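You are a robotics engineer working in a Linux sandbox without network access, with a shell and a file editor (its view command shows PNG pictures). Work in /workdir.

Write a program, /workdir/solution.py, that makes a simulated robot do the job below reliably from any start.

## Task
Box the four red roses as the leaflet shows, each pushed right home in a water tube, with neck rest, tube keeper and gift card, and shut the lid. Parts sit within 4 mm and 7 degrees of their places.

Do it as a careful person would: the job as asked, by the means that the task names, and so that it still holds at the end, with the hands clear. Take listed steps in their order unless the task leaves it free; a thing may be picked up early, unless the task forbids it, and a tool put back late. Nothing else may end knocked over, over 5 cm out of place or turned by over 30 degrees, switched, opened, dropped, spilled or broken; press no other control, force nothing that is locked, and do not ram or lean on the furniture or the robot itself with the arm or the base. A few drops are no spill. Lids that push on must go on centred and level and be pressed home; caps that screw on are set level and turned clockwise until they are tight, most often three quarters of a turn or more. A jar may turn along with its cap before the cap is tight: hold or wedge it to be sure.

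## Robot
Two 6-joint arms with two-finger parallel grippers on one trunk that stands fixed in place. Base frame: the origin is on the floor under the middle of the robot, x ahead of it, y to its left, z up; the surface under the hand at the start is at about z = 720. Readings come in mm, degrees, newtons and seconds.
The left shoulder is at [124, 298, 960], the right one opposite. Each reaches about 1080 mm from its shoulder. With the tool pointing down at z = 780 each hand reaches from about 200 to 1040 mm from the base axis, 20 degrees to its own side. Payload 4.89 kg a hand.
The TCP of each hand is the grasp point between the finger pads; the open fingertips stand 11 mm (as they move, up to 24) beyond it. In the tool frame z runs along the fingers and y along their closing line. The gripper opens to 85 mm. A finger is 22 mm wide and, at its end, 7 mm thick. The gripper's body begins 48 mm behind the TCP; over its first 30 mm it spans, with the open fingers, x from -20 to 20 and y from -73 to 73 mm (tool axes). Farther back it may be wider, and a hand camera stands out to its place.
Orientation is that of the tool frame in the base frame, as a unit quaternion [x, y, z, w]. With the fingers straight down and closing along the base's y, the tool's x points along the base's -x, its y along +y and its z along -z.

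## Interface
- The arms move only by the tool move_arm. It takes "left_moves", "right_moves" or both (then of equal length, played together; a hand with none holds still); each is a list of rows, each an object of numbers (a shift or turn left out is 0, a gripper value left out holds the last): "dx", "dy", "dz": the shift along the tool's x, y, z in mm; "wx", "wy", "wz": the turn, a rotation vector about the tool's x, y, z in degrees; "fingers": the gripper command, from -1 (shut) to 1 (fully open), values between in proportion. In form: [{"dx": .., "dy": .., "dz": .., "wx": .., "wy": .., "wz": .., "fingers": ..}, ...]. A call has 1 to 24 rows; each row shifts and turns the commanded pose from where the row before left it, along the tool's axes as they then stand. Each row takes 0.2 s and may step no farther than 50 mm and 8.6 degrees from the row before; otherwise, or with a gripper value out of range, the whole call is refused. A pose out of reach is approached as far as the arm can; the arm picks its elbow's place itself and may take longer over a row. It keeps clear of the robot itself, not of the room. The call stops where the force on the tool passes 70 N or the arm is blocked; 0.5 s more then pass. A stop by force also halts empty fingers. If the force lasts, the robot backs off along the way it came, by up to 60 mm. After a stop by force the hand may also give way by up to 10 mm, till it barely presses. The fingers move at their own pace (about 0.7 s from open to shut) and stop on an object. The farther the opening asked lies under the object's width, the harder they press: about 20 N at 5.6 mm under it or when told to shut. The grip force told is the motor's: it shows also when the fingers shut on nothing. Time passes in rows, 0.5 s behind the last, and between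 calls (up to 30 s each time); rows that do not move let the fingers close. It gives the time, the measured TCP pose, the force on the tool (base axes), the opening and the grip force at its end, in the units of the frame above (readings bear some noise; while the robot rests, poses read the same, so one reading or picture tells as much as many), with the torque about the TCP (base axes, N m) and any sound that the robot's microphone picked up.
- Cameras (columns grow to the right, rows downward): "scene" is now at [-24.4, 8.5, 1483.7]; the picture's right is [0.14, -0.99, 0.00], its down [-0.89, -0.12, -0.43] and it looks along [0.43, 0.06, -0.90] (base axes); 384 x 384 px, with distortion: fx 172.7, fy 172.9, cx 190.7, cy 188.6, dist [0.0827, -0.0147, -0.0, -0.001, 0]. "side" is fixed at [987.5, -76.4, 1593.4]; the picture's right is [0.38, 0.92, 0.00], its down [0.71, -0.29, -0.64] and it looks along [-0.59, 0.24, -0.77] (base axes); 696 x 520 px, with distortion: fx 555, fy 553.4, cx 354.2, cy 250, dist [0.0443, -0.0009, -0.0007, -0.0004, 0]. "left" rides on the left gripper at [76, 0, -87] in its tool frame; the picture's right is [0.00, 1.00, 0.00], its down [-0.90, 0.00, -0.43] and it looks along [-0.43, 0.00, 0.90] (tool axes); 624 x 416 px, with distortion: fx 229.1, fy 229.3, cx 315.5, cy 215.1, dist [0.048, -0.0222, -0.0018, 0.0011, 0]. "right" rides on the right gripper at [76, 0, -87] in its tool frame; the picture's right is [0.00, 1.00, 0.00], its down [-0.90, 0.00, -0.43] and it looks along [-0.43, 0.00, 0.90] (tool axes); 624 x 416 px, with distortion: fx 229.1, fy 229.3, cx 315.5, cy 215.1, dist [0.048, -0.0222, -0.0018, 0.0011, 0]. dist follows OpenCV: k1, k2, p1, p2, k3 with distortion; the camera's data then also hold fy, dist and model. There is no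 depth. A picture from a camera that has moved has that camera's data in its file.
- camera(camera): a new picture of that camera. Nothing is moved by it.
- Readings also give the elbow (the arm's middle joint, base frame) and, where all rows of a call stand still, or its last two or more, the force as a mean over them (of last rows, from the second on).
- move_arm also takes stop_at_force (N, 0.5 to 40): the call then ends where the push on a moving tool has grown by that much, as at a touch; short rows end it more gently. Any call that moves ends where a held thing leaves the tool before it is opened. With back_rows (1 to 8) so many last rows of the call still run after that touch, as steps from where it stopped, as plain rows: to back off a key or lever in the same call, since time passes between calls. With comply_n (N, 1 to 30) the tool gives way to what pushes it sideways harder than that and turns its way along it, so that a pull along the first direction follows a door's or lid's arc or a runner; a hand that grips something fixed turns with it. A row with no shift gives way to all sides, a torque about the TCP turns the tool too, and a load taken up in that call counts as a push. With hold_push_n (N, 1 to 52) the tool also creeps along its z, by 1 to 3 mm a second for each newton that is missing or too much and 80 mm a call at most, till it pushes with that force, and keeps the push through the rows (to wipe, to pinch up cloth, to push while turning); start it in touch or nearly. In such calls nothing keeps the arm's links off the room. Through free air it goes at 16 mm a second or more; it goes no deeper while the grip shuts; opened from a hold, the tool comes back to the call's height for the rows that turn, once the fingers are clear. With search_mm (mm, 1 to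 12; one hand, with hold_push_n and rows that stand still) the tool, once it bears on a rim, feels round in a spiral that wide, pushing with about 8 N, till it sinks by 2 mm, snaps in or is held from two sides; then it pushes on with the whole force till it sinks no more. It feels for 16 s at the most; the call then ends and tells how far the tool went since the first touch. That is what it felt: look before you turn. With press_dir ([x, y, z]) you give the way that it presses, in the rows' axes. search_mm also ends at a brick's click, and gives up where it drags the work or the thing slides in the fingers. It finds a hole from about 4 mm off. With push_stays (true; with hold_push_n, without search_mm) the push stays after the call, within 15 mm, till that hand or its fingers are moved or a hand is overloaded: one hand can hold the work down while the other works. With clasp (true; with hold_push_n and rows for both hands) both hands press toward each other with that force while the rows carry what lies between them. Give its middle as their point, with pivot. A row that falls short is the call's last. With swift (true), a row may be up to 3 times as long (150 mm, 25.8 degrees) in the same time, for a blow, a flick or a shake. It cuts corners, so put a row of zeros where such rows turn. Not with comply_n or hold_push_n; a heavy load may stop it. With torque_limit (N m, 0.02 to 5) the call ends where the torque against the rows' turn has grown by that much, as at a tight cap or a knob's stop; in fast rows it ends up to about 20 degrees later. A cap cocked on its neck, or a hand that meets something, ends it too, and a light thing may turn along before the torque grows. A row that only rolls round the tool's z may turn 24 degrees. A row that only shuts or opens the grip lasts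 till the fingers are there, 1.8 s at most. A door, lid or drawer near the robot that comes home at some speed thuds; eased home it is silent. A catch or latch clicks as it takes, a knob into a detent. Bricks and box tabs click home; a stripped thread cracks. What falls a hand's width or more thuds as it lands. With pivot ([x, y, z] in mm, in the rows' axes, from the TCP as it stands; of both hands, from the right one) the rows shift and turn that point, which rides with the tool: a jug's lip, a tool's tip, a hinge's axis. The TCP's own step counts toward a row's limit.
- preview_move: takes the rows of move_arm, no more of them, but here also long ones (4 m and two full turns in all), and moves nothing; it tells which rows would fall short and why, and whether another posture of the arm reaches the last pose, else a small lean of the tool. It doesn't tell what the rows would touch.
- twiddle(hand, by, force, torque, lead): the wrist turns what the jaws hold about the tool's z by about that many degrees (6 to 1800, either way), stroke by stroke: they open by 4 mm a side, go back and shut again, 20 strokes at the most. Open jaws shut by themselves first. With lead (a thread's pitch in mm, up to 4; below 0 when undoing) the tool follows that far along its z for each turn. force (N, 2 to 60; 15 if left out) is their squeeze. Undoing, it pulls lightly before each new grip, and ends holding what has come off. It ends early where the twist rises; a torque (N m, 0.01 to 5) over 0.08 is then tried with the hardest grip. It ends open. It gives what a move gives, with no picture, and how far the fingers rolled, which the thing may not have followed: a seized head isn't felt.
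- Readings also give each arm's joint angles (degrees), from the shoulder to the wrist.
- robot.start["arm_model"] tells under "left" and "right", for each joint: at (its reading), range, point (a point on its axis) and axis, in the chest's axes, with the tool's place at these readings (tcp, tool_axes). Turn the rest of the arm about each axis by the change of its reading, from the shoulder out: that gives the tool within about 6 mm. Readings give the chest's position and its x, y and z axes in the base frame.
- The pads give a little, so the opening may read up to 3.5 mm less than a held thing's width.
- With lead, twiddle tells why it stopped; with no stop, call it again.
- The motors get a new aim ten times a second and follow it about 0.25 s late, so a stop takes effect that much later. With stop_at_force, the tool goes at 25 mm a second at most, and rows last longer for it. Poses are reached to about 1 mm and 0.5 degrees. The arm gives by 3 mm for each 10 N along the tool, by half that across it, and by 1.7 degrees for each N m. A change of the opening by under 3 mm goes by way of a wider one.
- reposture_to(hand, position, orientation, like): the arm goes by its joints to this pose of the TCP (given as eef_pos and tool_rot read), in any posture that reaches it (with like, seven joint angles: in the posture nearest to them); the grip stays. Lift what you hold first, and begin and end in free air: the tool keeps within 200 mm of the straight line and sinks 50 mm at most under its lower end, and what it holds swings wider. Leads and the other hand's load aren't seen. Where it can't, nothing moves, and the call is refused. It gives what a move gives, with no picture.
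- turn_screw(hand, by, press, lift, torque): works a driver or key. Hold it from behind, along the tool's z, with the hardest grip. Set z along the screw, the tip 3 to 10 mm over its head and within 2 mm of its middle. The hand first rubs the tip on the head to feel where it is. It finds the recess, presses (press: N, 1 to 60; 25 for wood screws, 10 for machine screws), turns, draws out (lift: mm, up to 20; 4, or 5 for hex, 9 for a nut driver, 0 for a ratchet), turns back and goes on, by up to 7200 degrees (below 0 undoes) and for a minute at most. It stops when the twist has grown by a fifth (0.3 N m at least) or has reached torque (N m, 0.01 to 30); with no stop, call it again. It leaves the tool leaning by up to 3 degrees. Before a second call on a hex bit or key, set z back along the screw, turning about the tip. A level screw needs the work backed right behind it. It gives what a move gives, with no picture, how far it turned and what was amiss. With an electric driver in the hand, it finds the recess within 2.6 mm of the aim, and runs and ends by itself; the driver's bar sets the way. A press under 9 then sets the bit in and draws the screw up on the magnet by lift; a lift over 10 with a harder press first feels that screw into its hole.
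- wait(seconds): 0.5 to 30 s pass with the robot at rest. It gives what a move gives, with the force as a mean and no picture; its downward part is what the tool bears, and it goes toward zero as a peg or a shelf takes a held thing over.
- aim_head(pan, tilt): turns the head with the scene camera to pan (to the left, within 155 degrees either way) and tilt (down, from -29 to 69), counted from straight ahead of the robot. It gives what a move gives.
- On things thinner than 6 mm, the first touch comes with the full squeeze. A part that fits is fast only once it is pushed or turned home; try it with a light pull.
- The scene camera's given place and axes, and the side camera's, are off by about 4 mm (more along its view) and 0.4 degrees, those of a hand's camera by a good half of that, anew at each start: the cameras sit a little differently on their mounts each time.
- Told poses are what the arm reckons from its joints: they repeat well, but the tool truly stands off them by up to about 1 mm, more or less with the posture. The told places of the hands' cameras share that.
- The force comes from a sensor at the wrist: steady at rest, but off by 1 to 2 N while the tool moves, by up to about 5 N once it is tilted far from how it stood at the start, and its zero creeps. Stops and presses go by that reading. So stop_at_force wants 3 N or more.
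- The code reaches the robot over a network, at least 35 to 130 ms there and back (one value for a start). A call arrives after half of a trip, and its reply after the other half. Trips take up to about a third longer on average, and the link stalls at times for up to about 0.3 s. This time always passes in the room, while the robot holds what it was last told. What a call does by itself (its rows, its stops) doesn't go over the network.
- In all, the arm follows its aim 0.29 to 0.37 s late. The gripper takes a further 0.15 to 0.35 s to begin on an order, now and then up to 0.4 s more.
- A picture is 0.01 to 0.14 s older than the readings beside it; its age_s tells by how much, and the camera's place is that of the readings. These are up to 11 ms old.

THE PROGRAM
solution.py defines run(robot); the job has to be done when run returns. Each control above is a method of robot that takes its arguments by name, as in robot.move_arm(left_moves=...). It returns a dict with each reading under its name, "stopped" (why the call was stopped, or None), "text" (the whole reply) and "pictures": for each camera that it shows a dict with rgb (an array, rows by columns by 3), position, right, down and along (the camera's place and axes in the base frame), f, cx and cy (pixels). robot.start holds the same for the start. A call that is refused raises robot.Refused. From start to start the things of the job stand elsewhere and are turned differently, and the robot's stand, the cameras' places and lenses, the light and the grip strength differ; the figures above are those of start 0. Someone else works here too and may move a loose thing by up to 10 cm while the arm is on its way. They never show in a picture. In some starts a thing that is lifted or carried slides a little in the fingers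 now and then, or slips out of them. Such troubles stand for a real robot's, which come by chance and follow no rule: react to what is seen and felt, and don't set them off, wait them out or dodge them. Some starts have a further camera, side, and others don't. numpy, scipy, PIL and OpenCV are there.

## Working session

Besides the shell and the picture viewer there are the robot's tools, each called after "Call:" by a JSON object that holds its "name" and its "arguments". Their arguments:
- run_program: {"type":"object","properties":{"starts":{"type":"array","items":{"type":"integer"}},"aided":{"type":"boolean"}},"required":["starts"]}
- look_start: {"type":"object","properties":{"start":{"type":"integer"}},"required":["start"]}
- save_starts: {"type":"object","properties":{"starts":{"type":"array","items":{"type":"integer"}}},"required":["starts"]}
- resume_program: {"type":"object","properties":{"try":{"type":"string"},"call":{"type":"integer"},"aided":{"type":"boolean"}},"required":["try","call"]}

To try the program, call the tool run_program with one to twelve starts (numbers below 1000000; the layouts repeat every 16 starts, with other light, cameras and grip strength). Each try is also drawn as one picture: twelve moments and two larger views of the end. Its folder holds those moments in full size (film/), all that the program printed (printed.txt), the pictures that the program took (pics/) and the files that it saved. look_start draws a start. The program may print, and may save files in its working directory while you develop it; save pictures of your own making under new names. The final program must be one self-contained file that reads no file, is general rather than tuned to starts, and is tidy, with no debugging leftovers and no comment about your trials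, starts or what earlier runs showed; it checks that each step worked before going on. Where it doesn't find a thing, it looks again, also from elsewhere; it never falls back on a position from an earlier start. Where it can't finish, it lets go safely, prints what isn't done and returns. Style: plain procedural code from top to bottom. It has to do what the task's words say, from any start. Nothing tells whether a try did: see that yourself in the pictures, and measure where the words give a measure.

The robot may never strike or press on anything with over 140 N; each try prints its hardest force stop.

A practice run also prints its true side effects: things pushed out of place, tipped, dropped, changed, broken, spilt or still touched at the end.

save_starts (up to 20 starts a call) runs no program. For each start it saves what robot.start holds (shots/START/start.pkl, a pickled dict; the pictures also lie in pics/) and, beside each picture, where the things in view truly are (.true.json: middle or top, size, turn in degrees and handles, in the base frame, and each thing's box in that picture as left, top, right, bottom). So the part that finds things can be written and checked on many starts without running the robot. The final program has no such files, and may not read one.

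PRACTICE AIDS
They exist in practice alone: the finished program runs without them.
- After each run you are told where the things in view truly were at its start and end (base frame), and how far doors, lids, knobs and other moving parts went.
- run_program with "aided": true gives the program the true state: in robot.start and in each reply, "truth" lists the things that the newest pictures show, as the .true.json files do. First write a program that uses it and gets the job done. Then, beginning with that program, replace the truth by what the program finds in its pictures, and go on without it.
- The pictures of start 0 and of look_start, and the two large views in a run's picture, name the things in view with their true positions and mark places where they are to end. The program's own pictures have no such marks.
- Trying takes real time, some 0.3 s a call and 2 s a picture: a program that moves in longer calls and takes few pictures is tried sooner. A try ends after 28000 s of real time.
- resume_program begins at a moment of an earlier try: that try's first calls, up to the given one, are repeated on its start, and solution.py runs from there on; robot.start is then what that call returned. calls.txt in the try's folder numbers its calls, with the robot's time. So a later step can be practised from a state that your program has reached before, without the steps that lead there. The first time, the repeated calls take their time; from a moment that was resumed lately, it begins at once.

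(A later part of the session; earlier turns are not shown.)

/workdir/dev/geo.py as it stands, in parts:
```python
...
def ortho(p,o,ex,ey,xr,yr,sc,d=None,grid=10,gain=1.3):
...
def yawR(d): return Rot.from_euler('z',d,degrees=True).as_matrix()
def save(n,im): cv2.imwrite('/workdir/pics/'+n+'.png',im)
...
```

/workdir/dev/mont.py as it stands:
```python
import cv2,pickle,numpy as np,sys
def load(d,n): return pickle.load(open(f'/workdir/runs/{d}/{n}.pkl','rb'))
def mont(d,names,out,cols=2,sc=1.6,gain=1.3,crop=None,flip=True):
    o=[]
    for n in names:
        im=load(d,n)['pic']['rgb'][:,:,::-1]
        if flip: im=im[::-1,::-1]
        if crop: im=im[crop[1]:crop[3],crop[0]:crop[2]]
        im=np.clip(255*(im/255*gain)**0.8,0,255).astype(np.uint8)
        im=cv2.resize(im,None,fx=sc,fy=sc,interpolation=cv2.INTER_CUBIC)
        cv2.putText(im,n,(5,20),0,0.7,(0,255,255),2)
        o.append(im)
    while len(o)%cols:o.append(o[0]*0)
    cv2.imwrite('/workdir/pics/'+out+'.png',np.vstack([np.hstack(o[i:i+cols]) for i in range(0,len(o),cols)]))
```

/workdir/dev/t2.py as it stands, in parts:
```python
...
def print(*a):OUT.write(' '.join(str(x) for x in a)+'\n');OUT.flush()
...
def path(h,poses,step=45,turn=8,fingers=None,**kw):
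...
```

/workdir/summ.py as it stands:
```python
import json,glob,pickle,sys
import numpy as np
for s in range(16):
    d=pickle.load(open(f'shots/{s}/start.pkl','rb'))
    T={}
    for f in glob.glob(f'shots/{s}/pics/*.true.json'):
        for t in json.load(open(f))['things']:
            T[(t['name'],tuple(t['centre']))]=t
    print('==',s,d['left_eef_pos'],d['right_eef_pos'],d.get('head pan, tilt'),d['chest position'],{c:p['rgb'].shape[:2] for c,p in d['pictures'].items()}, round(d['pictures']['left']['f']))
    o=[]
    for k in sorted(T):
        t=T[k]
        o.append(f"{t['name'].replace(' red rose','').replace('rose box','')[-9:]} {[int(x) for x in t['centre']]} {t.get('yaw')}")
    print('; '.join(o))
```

```bash
cd /workdir/dev; python -c "
from mont import *
mont('014_start5',['sv_l','sv_c','cal0','cal1','cal2','rack'],'a',2,1.5)
mont('014_start5',['card_pre','card_grip','card_up','card_over','card_low','card_done','neck_pre','neck_grip','neck_up','neck_over','neck_sq','neck_done'],'b',3,1.0)
V=load('014_start5','sv_c')
for t in V['truth']: print({k:v for k,v in t.items() if k!='box'})
print({k:v for k,v in V['pic'].items() if k!='rgb'}); print(V['r'].keys())
"
```

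```text
{'name': 'long rose box', 'centre': [401.0, 111.0, 752.0], 'size': [366.0, 168.0, 64.0], 'yaw': -90.0, 'tilt': 0, 'foot_top_z': [720.0, 784.0]}
{'name': 'neck rest', 'centre': [235.0, 224.0, 745.0], 'size': [160.0, 6.0, 38.0], 'yaw': -87.0, 'tilt': 0, 'foot_top_z': [726.0, 764.0]}
{'name': 'tube keeper', 'centre': [271.0, 225.0, 753.0], 'size': [160.0, 6.0, 54.0], 'yaw': -87.0, 'tilt': 0, 'foot_top_z': [726.0, 780.0]}
{'name': 'gift card', 'centre': [241.0, -31.0, 753.0], 'size': [80.0, 2.0, 54.0], 'yaw': -97.0, 'tilt': 9, 'foot_top_z': [726.0, 780.0]}
{'name': 'water tube', 'centre': [328.0, 352.0, 766.0], 'size': [21.0, 21.0, 77.0], 'yaw': -88.0, 'tilt': 0, 'foot_top_z': [728.0, 805.0]}
{'name': 'water tube', 'centre': [374.0, 354.0, 766.0], 'size': [21.0, 21.0, 77.0], 'yaw': -88.0, 'tilt': 0, 'foot_top_z': [728.0, 805.0]}
{'name': 'water tube', 'centre': [420.0, 355.0, 766.0], 'size': [21.0, 21.0, 77.0], 'yaw': -88.0, 'tilt': 0, 'foot_top_z': [728.0, 805.0]}
{'name': 'water tube', 'centre': [466.0, 357.0, 766.0], 'size': [21.0, 21.0, 77.0], 'yaw': -88.0, 'tilt': 0, 'foot_top_z': [728.0, 805.0]}
{'name': 'long red rose', 'centre': [382.0, -114.0, 733.0], 'size': [46.0, 46.0, 334.0], 'yaw': 0.0, 'tilt': 86, 'foot_top_z': [700.0, 767.0]}
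{'name': 'short red rose', 'centre': [347.0, -157.0, 734.0], 'size': [46.0, 46.0, 264.0], 'yaw': 0.0, 'tilt': 85, 'foot_top_z': [700.0, 767.0]}
{'name': 'long red rose', 'centre': [382.0, -200.0, 733.0], 'size': [46.0, 46.0, 334.0], 'yaw': 0.0, 'tilt': 86, 'foot_top_z': [700.0, 767.0]}
{'name': 'short red rose', 'centre': [347.0, -243.0, 734.0], 'size': [46.0, 46.0, 264.0], 'yaw': 0.0, 'tilt': 85, 'foot_top_z': [700.0, 767.0]}
{'name': 'rose box lid', 'centre': [518.0, 112.0, 863.0], 'handles': [[552.0, 112.0, 947.0]], 'moves': 'turns', 'axis': [-0.01, 1.0, 0.0], 'pivot': [485.0, 112.0, 784.0], 'now': 112.0, 'shut_open': [0.0, 112.0]}
{'name': 'rose box leaflet', 'centre': [616.0, 180.0, 853.0], 'size': [420.0, 193.0, 265.0], 'yaw': -91.0, 'tilt': 0, 'foot_top_z': [720.0, 985.0]}
{'position': array([ 387.1,  -58.3, 1226.7]), 'right': array([ 0.0015,  1.    , -0.001 ]), 'down': array([ 0.9534, -0.0012,  0.3019]), 'along': array([ 0.3019, -0.0014, -0.9534]), 'f': 229.1, 'cx': 315.5, 'cy': 215.1, 'fy': 229.3, 'dist': array([ 0.048 , -0.0222, -0.0018,  0.0011,  0.    ]), 'model': 'radial', 'age_s': 0.043}
dict_keys(['stopped', 'text', 'clock', 'left_eef_pos', 'left_tool_rot', 'left_force', 'left_moment', 'left_finger_gap', 'left_grasp_force', 'left_joint angles', 'left_elbow', 'right_eef_pos', 'right_tool_rot', 'right_force', 'right_moment', 'right_finger_gap', 'right_grasp_force', 'right_joint angles', 'right_elbow', "right joints allow a turn about the tool's z of", 'chest position', 'chest axes'])
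```

View /workdir/pics/a.png

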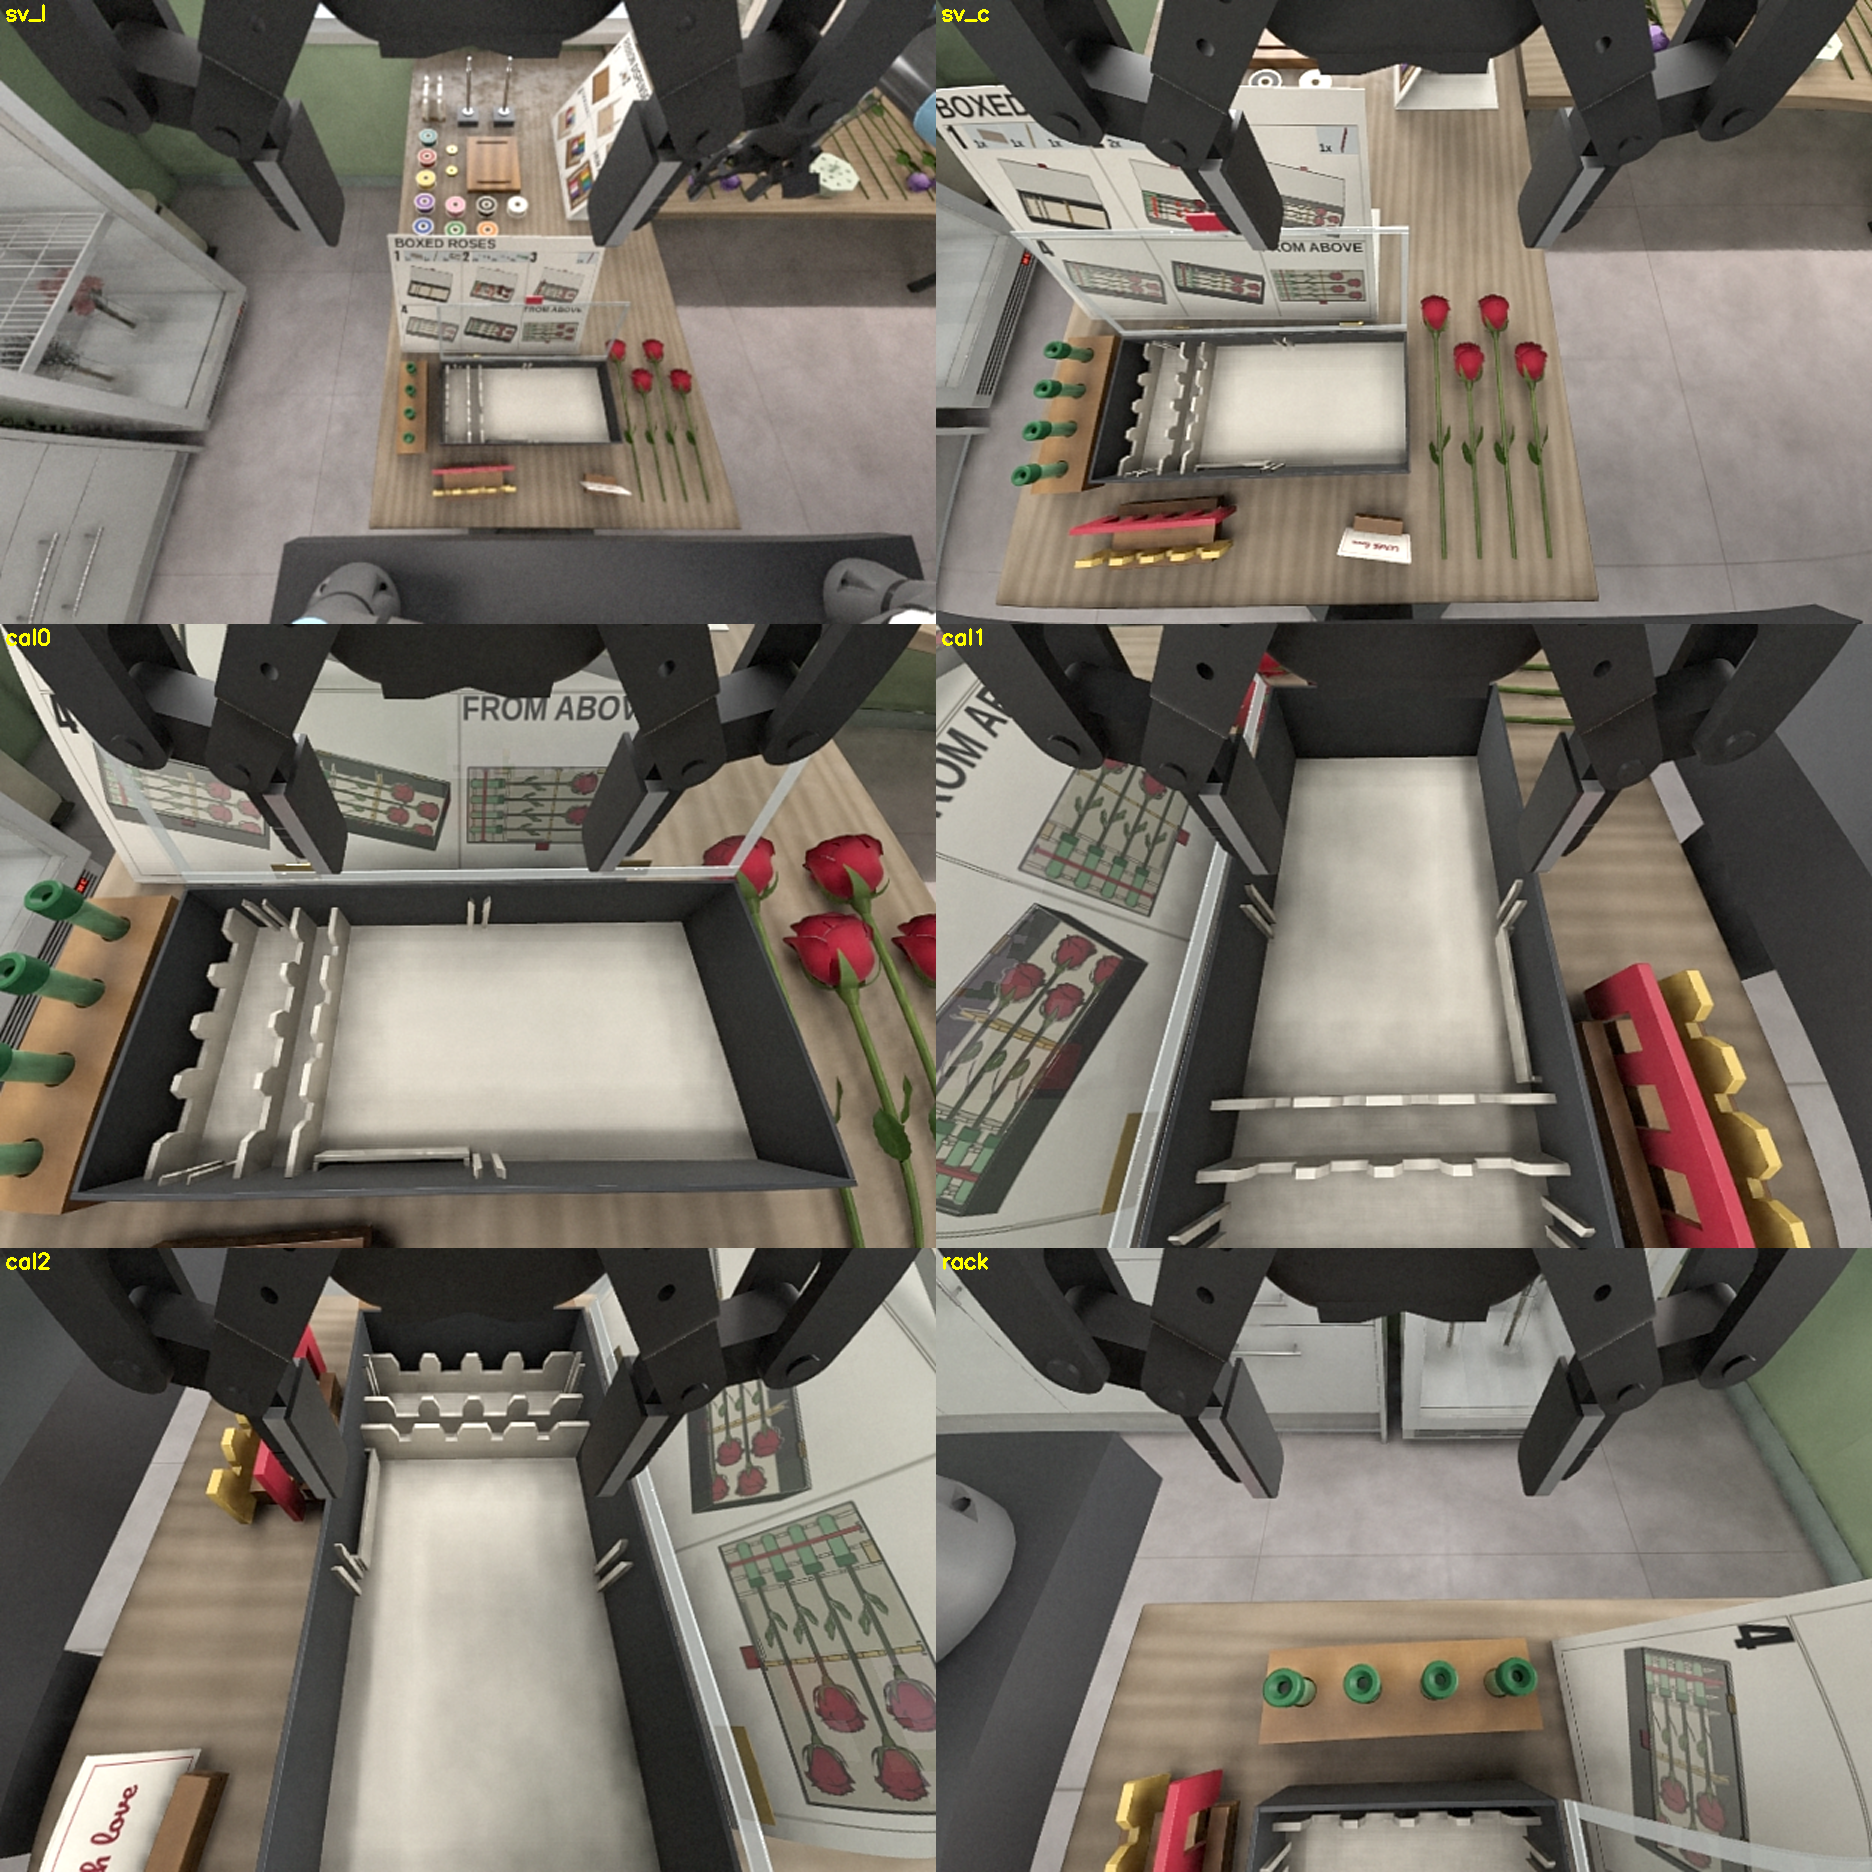

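View /workdir/pics/b.png

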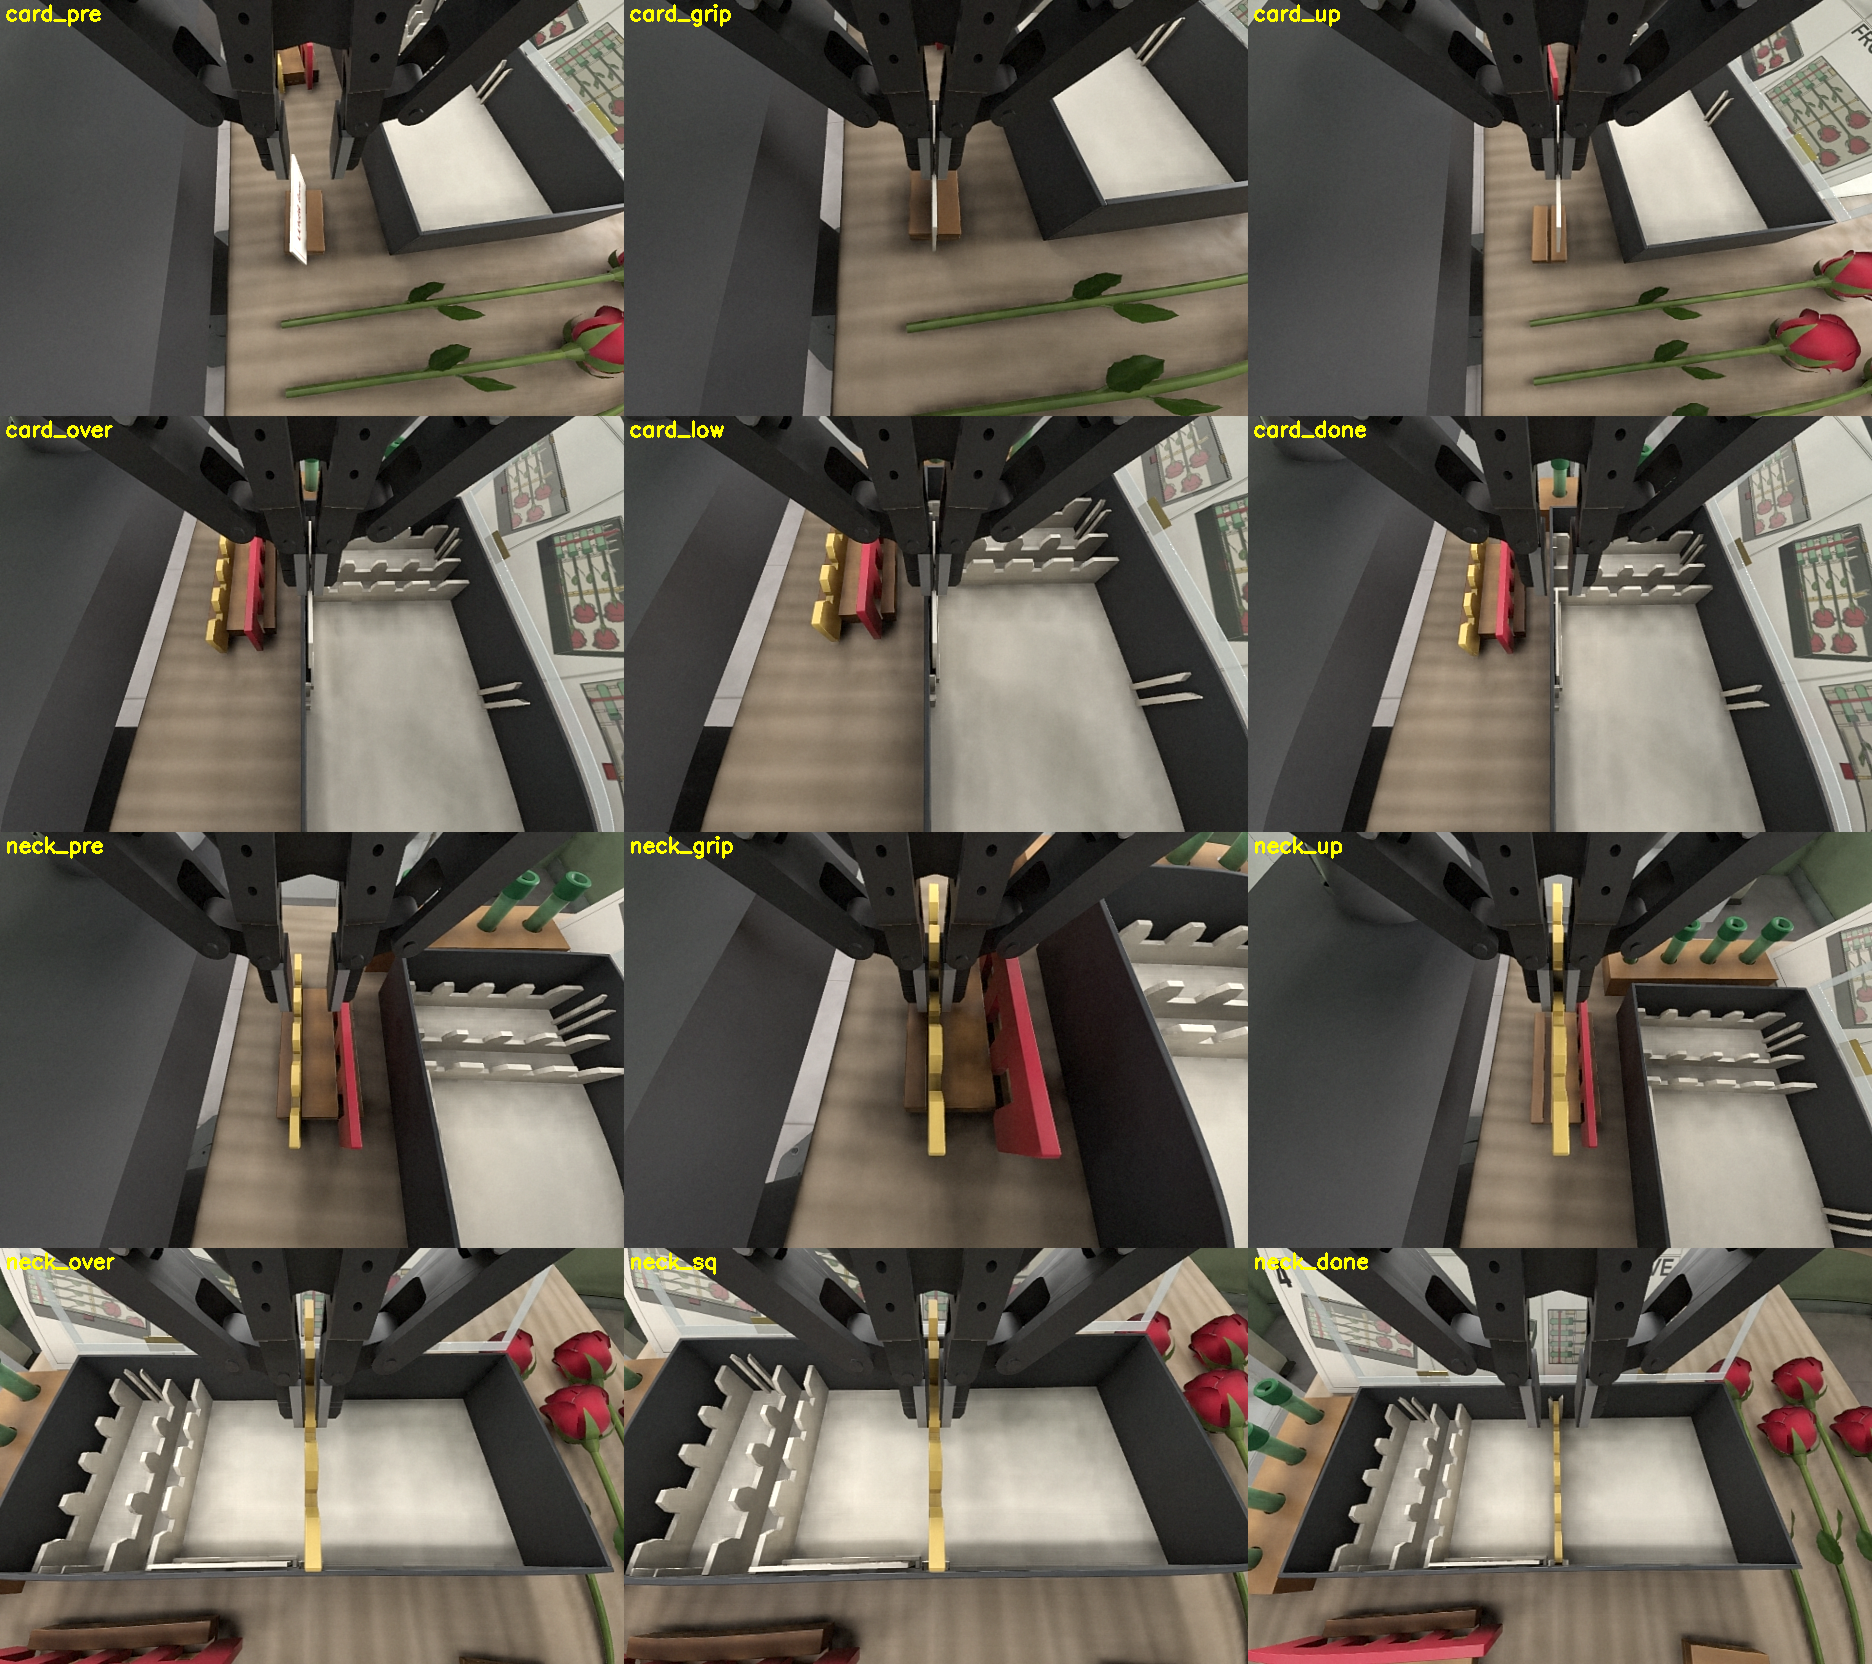

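```bash
cd /workdir/dev; python -c "
from mont import *
mont('014_start7',['r1_pre0','r1_grip','r1_up','r1_high','r1_over','r1_home','r1_lift','r1_box','r1_laid','r1_done','tube_over','full'],'b',3,1.0)
"; python ../summ.py 2>/dev/null | head -20
```

```text
(no output)
```

View /workdir/pics/b.png

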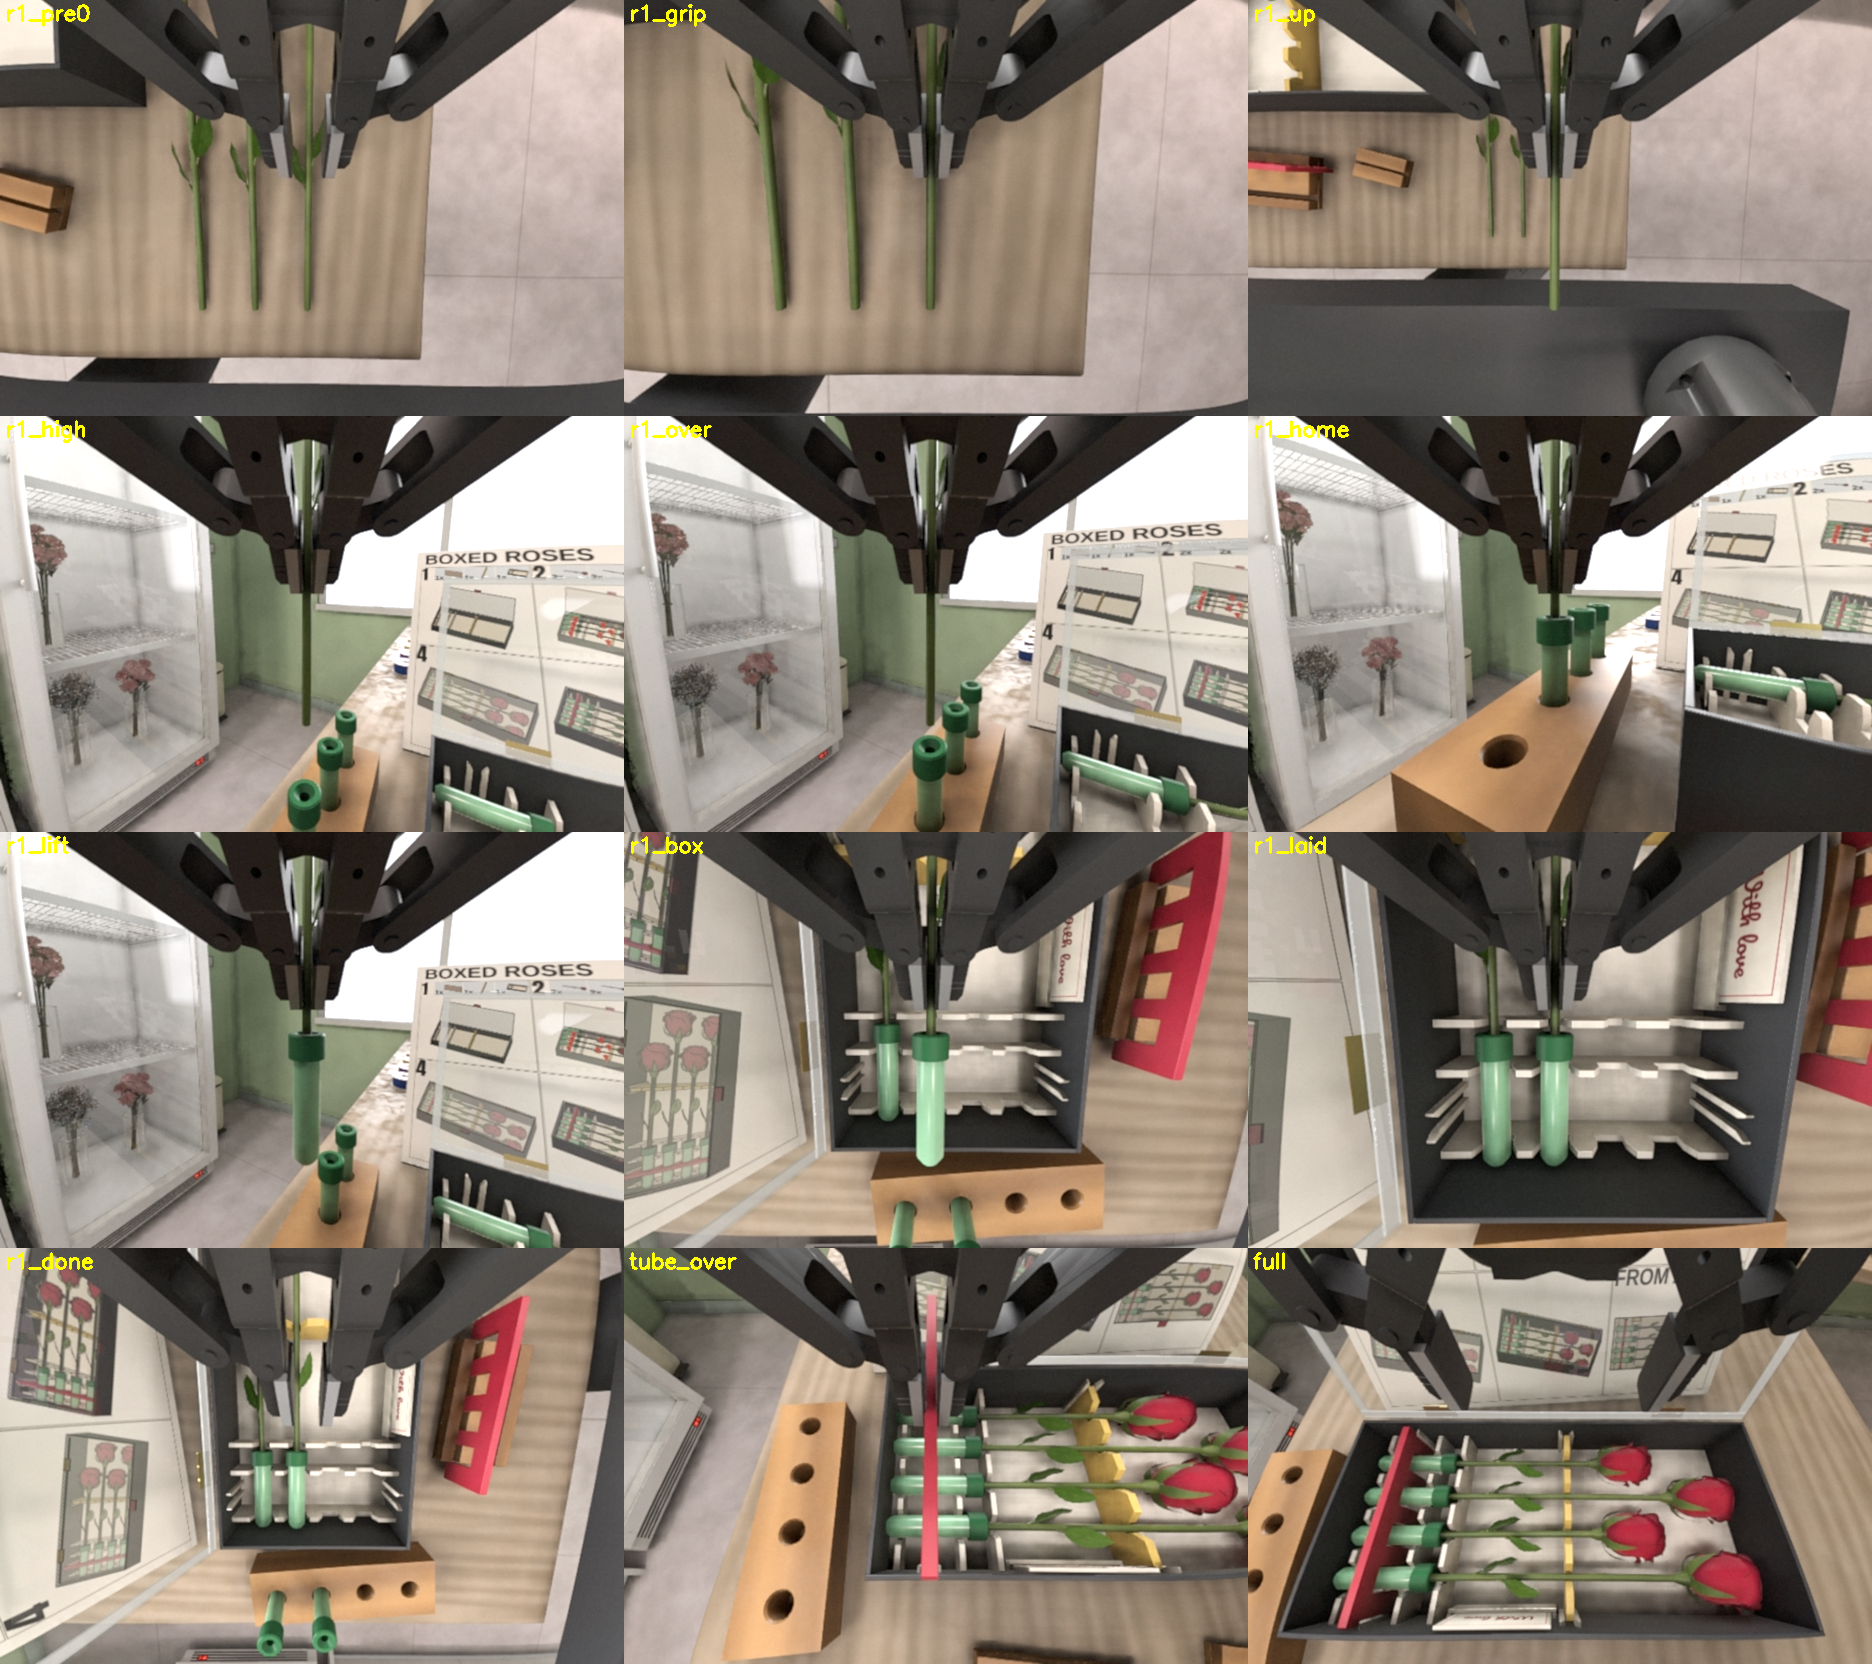

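```bash
cd /workdir/dev; cat > ds.py <<'E'
import glob,os,re,pickle,numpy as np
RUNS={int(re.search(r'start(\d+)',d).group(1)):os.path.basename(d) for d in sorted(glob.glob('/workdir/runs/01[234]_start*'))}
RUNS=dict(sorted(RUNS.items()))
def L(s,n):
    d=RUNS[s] if isinstance(s,int) else s
    f=f'/workdir/runs/{d}/{n}.pkl'
    return pickle.load(open(f,'rb')) if os.path.exists(f) else None
def T(V,name): return [t for t in V['truth'] if t['name']==name]
E
python -c "
from ds import *; from geo import *
o=[]
for s in range(16):
    V=L(s,'sv_c');lf=T(V,'rose box leaflet')[0];B=yawR(lf['yaw']);c=np.array(lf['centre'])
    ey=B@[0,0.5,0.866]
    im=ortho(V['pic'],c,B[:,0],ey,(-80,220),(-160,10),1.5,grid=0)
    cv2.putText(im,str(s),(5,20),0,.7,(0,0,255),2);o.append(im)
save('a',np.vstack([np.hstack(o[i:i+4]) for i in range(0,16,4)]))
"
```

```text
Traceback (most recent call last):
  File "<string>", line 5, in <module>
    V=L(s,'sv_c');lf=T(V,'rose box leaflet')[0];B=yawR(lf['yaw']);c=np.array(lf['centre'])
                     ~~~~~~~~~~~~~~~~~~~~~~~^^^
IndexError: list index out of range
```

View /workdir/pics/a.png

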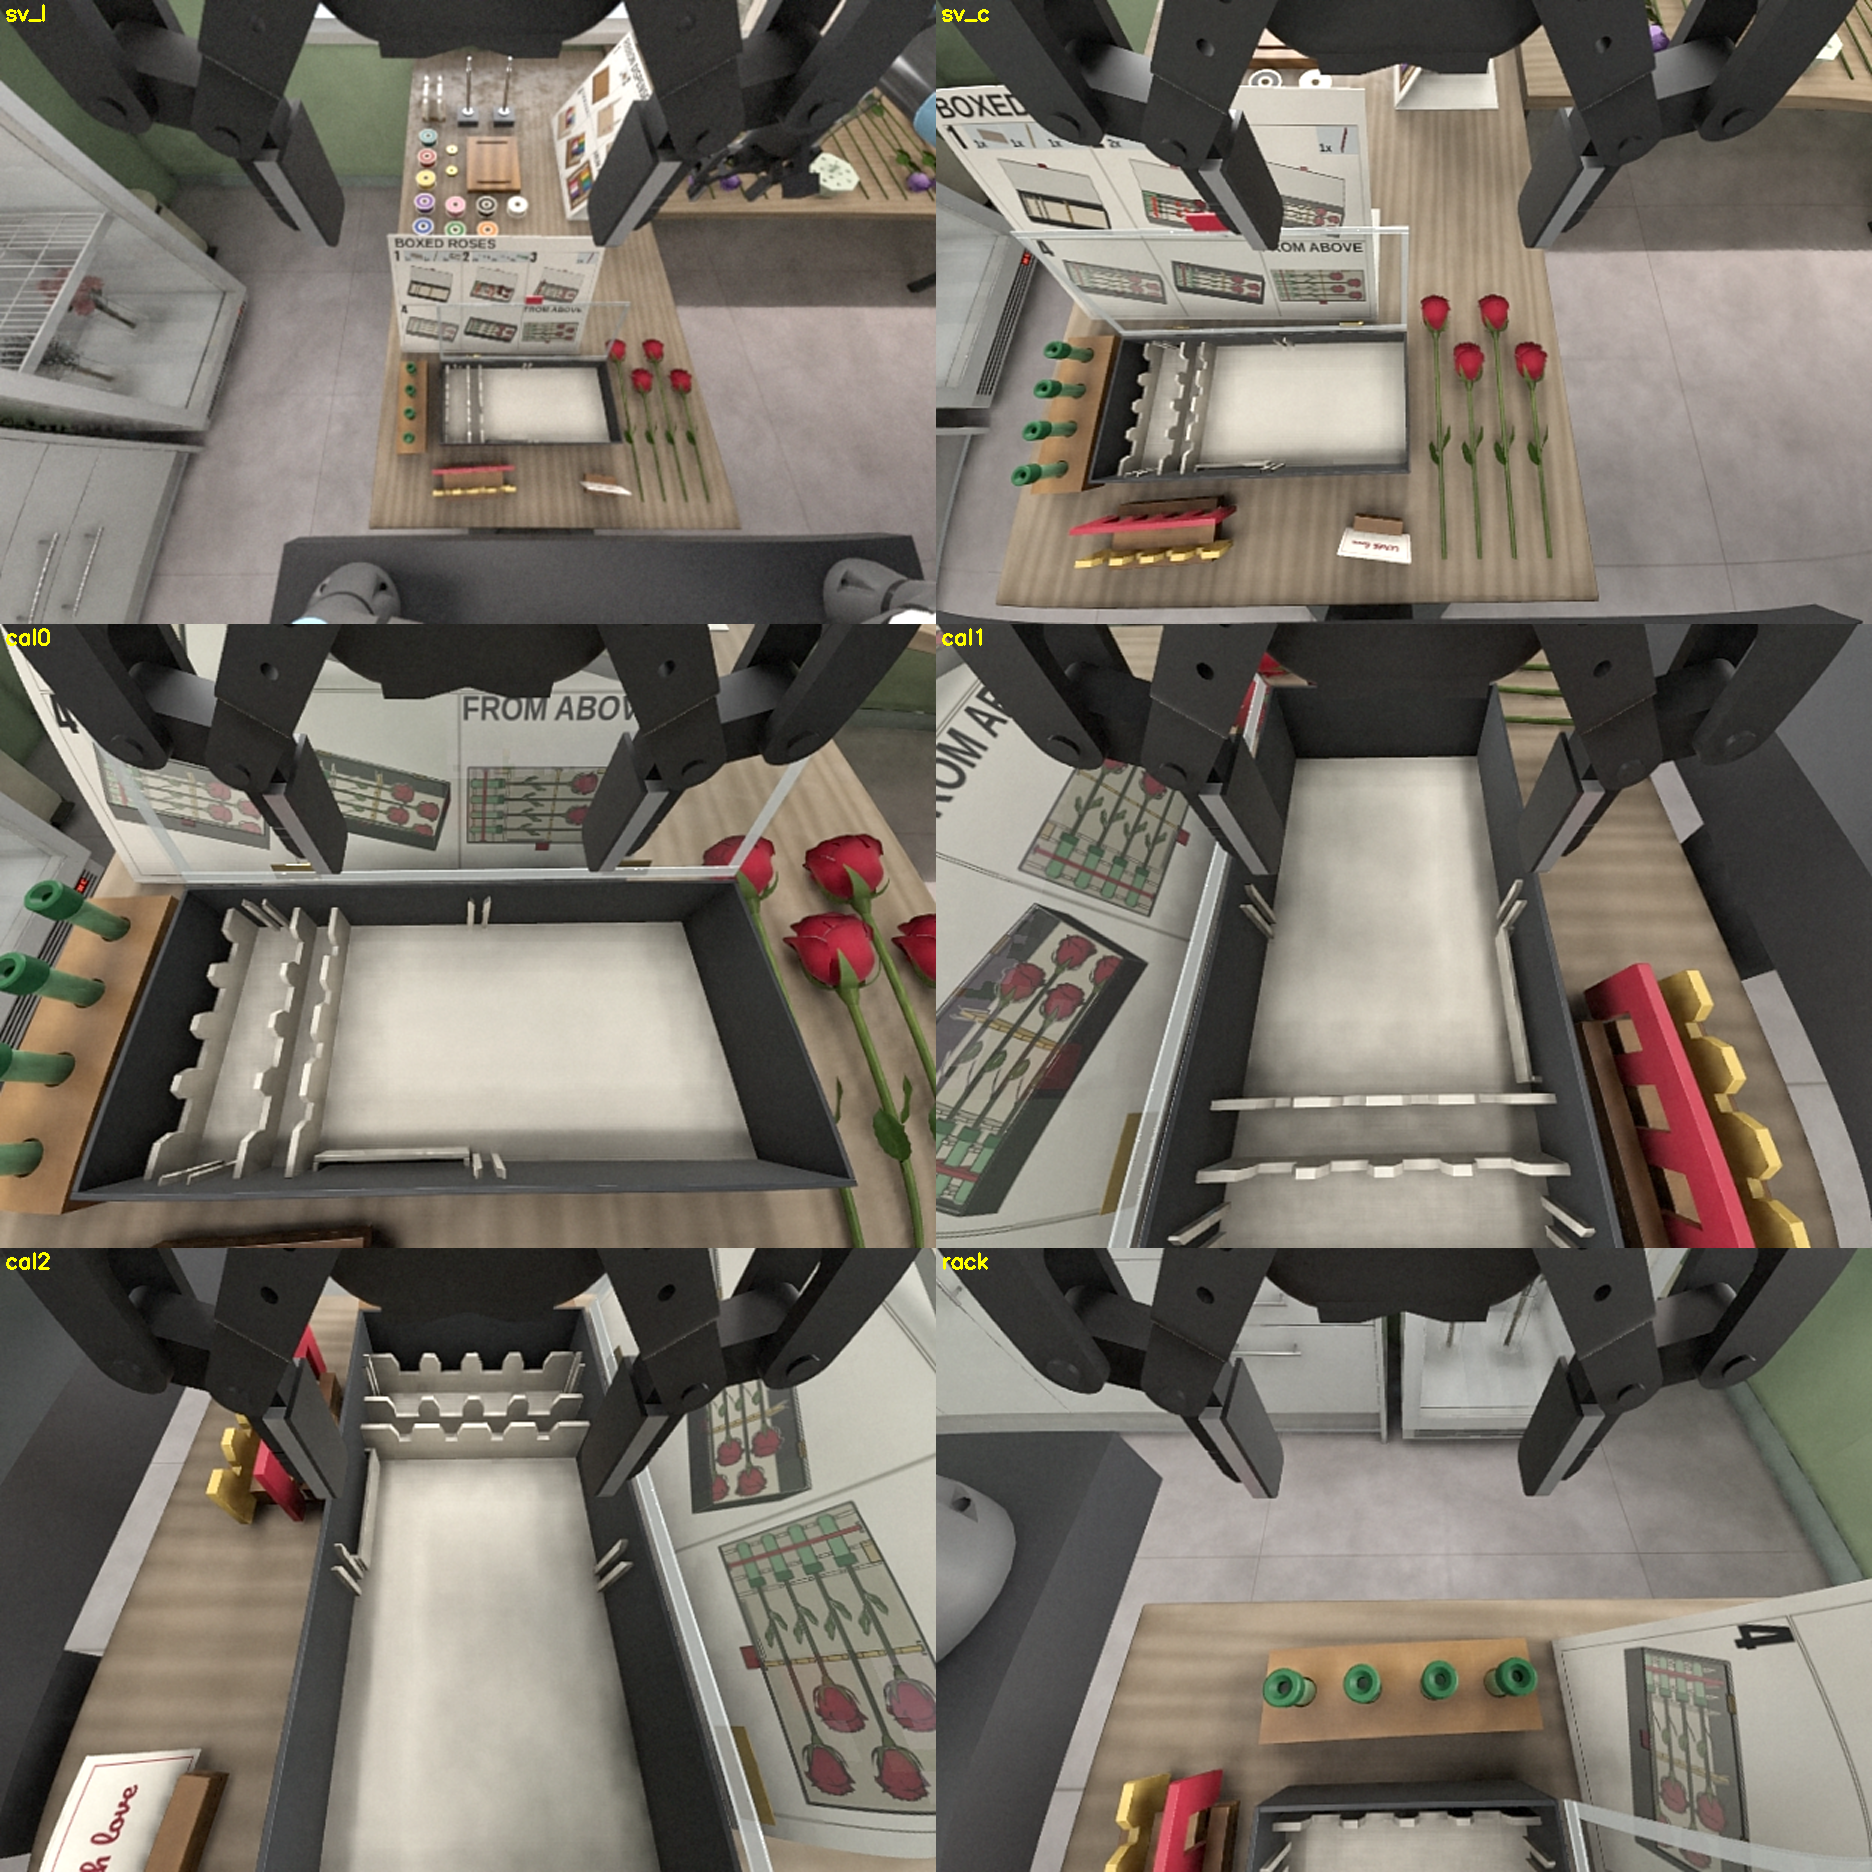

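```bash
cd /workdir/dev; python -c "
from ds import *; from geo import *
o=[]
for s in range(16):
    V=L(s,'cal0');b=T(V,'long rose box')[0];B=yawR(b['yaw']);c=np.r_[b['centre'][:2],720]+B@[0,170,60]
    ey=B@[0,0.5,0.866]
    im=ortho(V['pic'],c,B[:,0],ey,(-160,200),(-60,70),1.0,grid=0)
    cv2.putText(im,str(s),(5,20),0,.7,(0,0,255),2);o.append(im)
save('a',np.vstack([np.hstack(o[i:i+4]) for i in range(0,16,4)]))
" && echo ok
```

```text
ok
```

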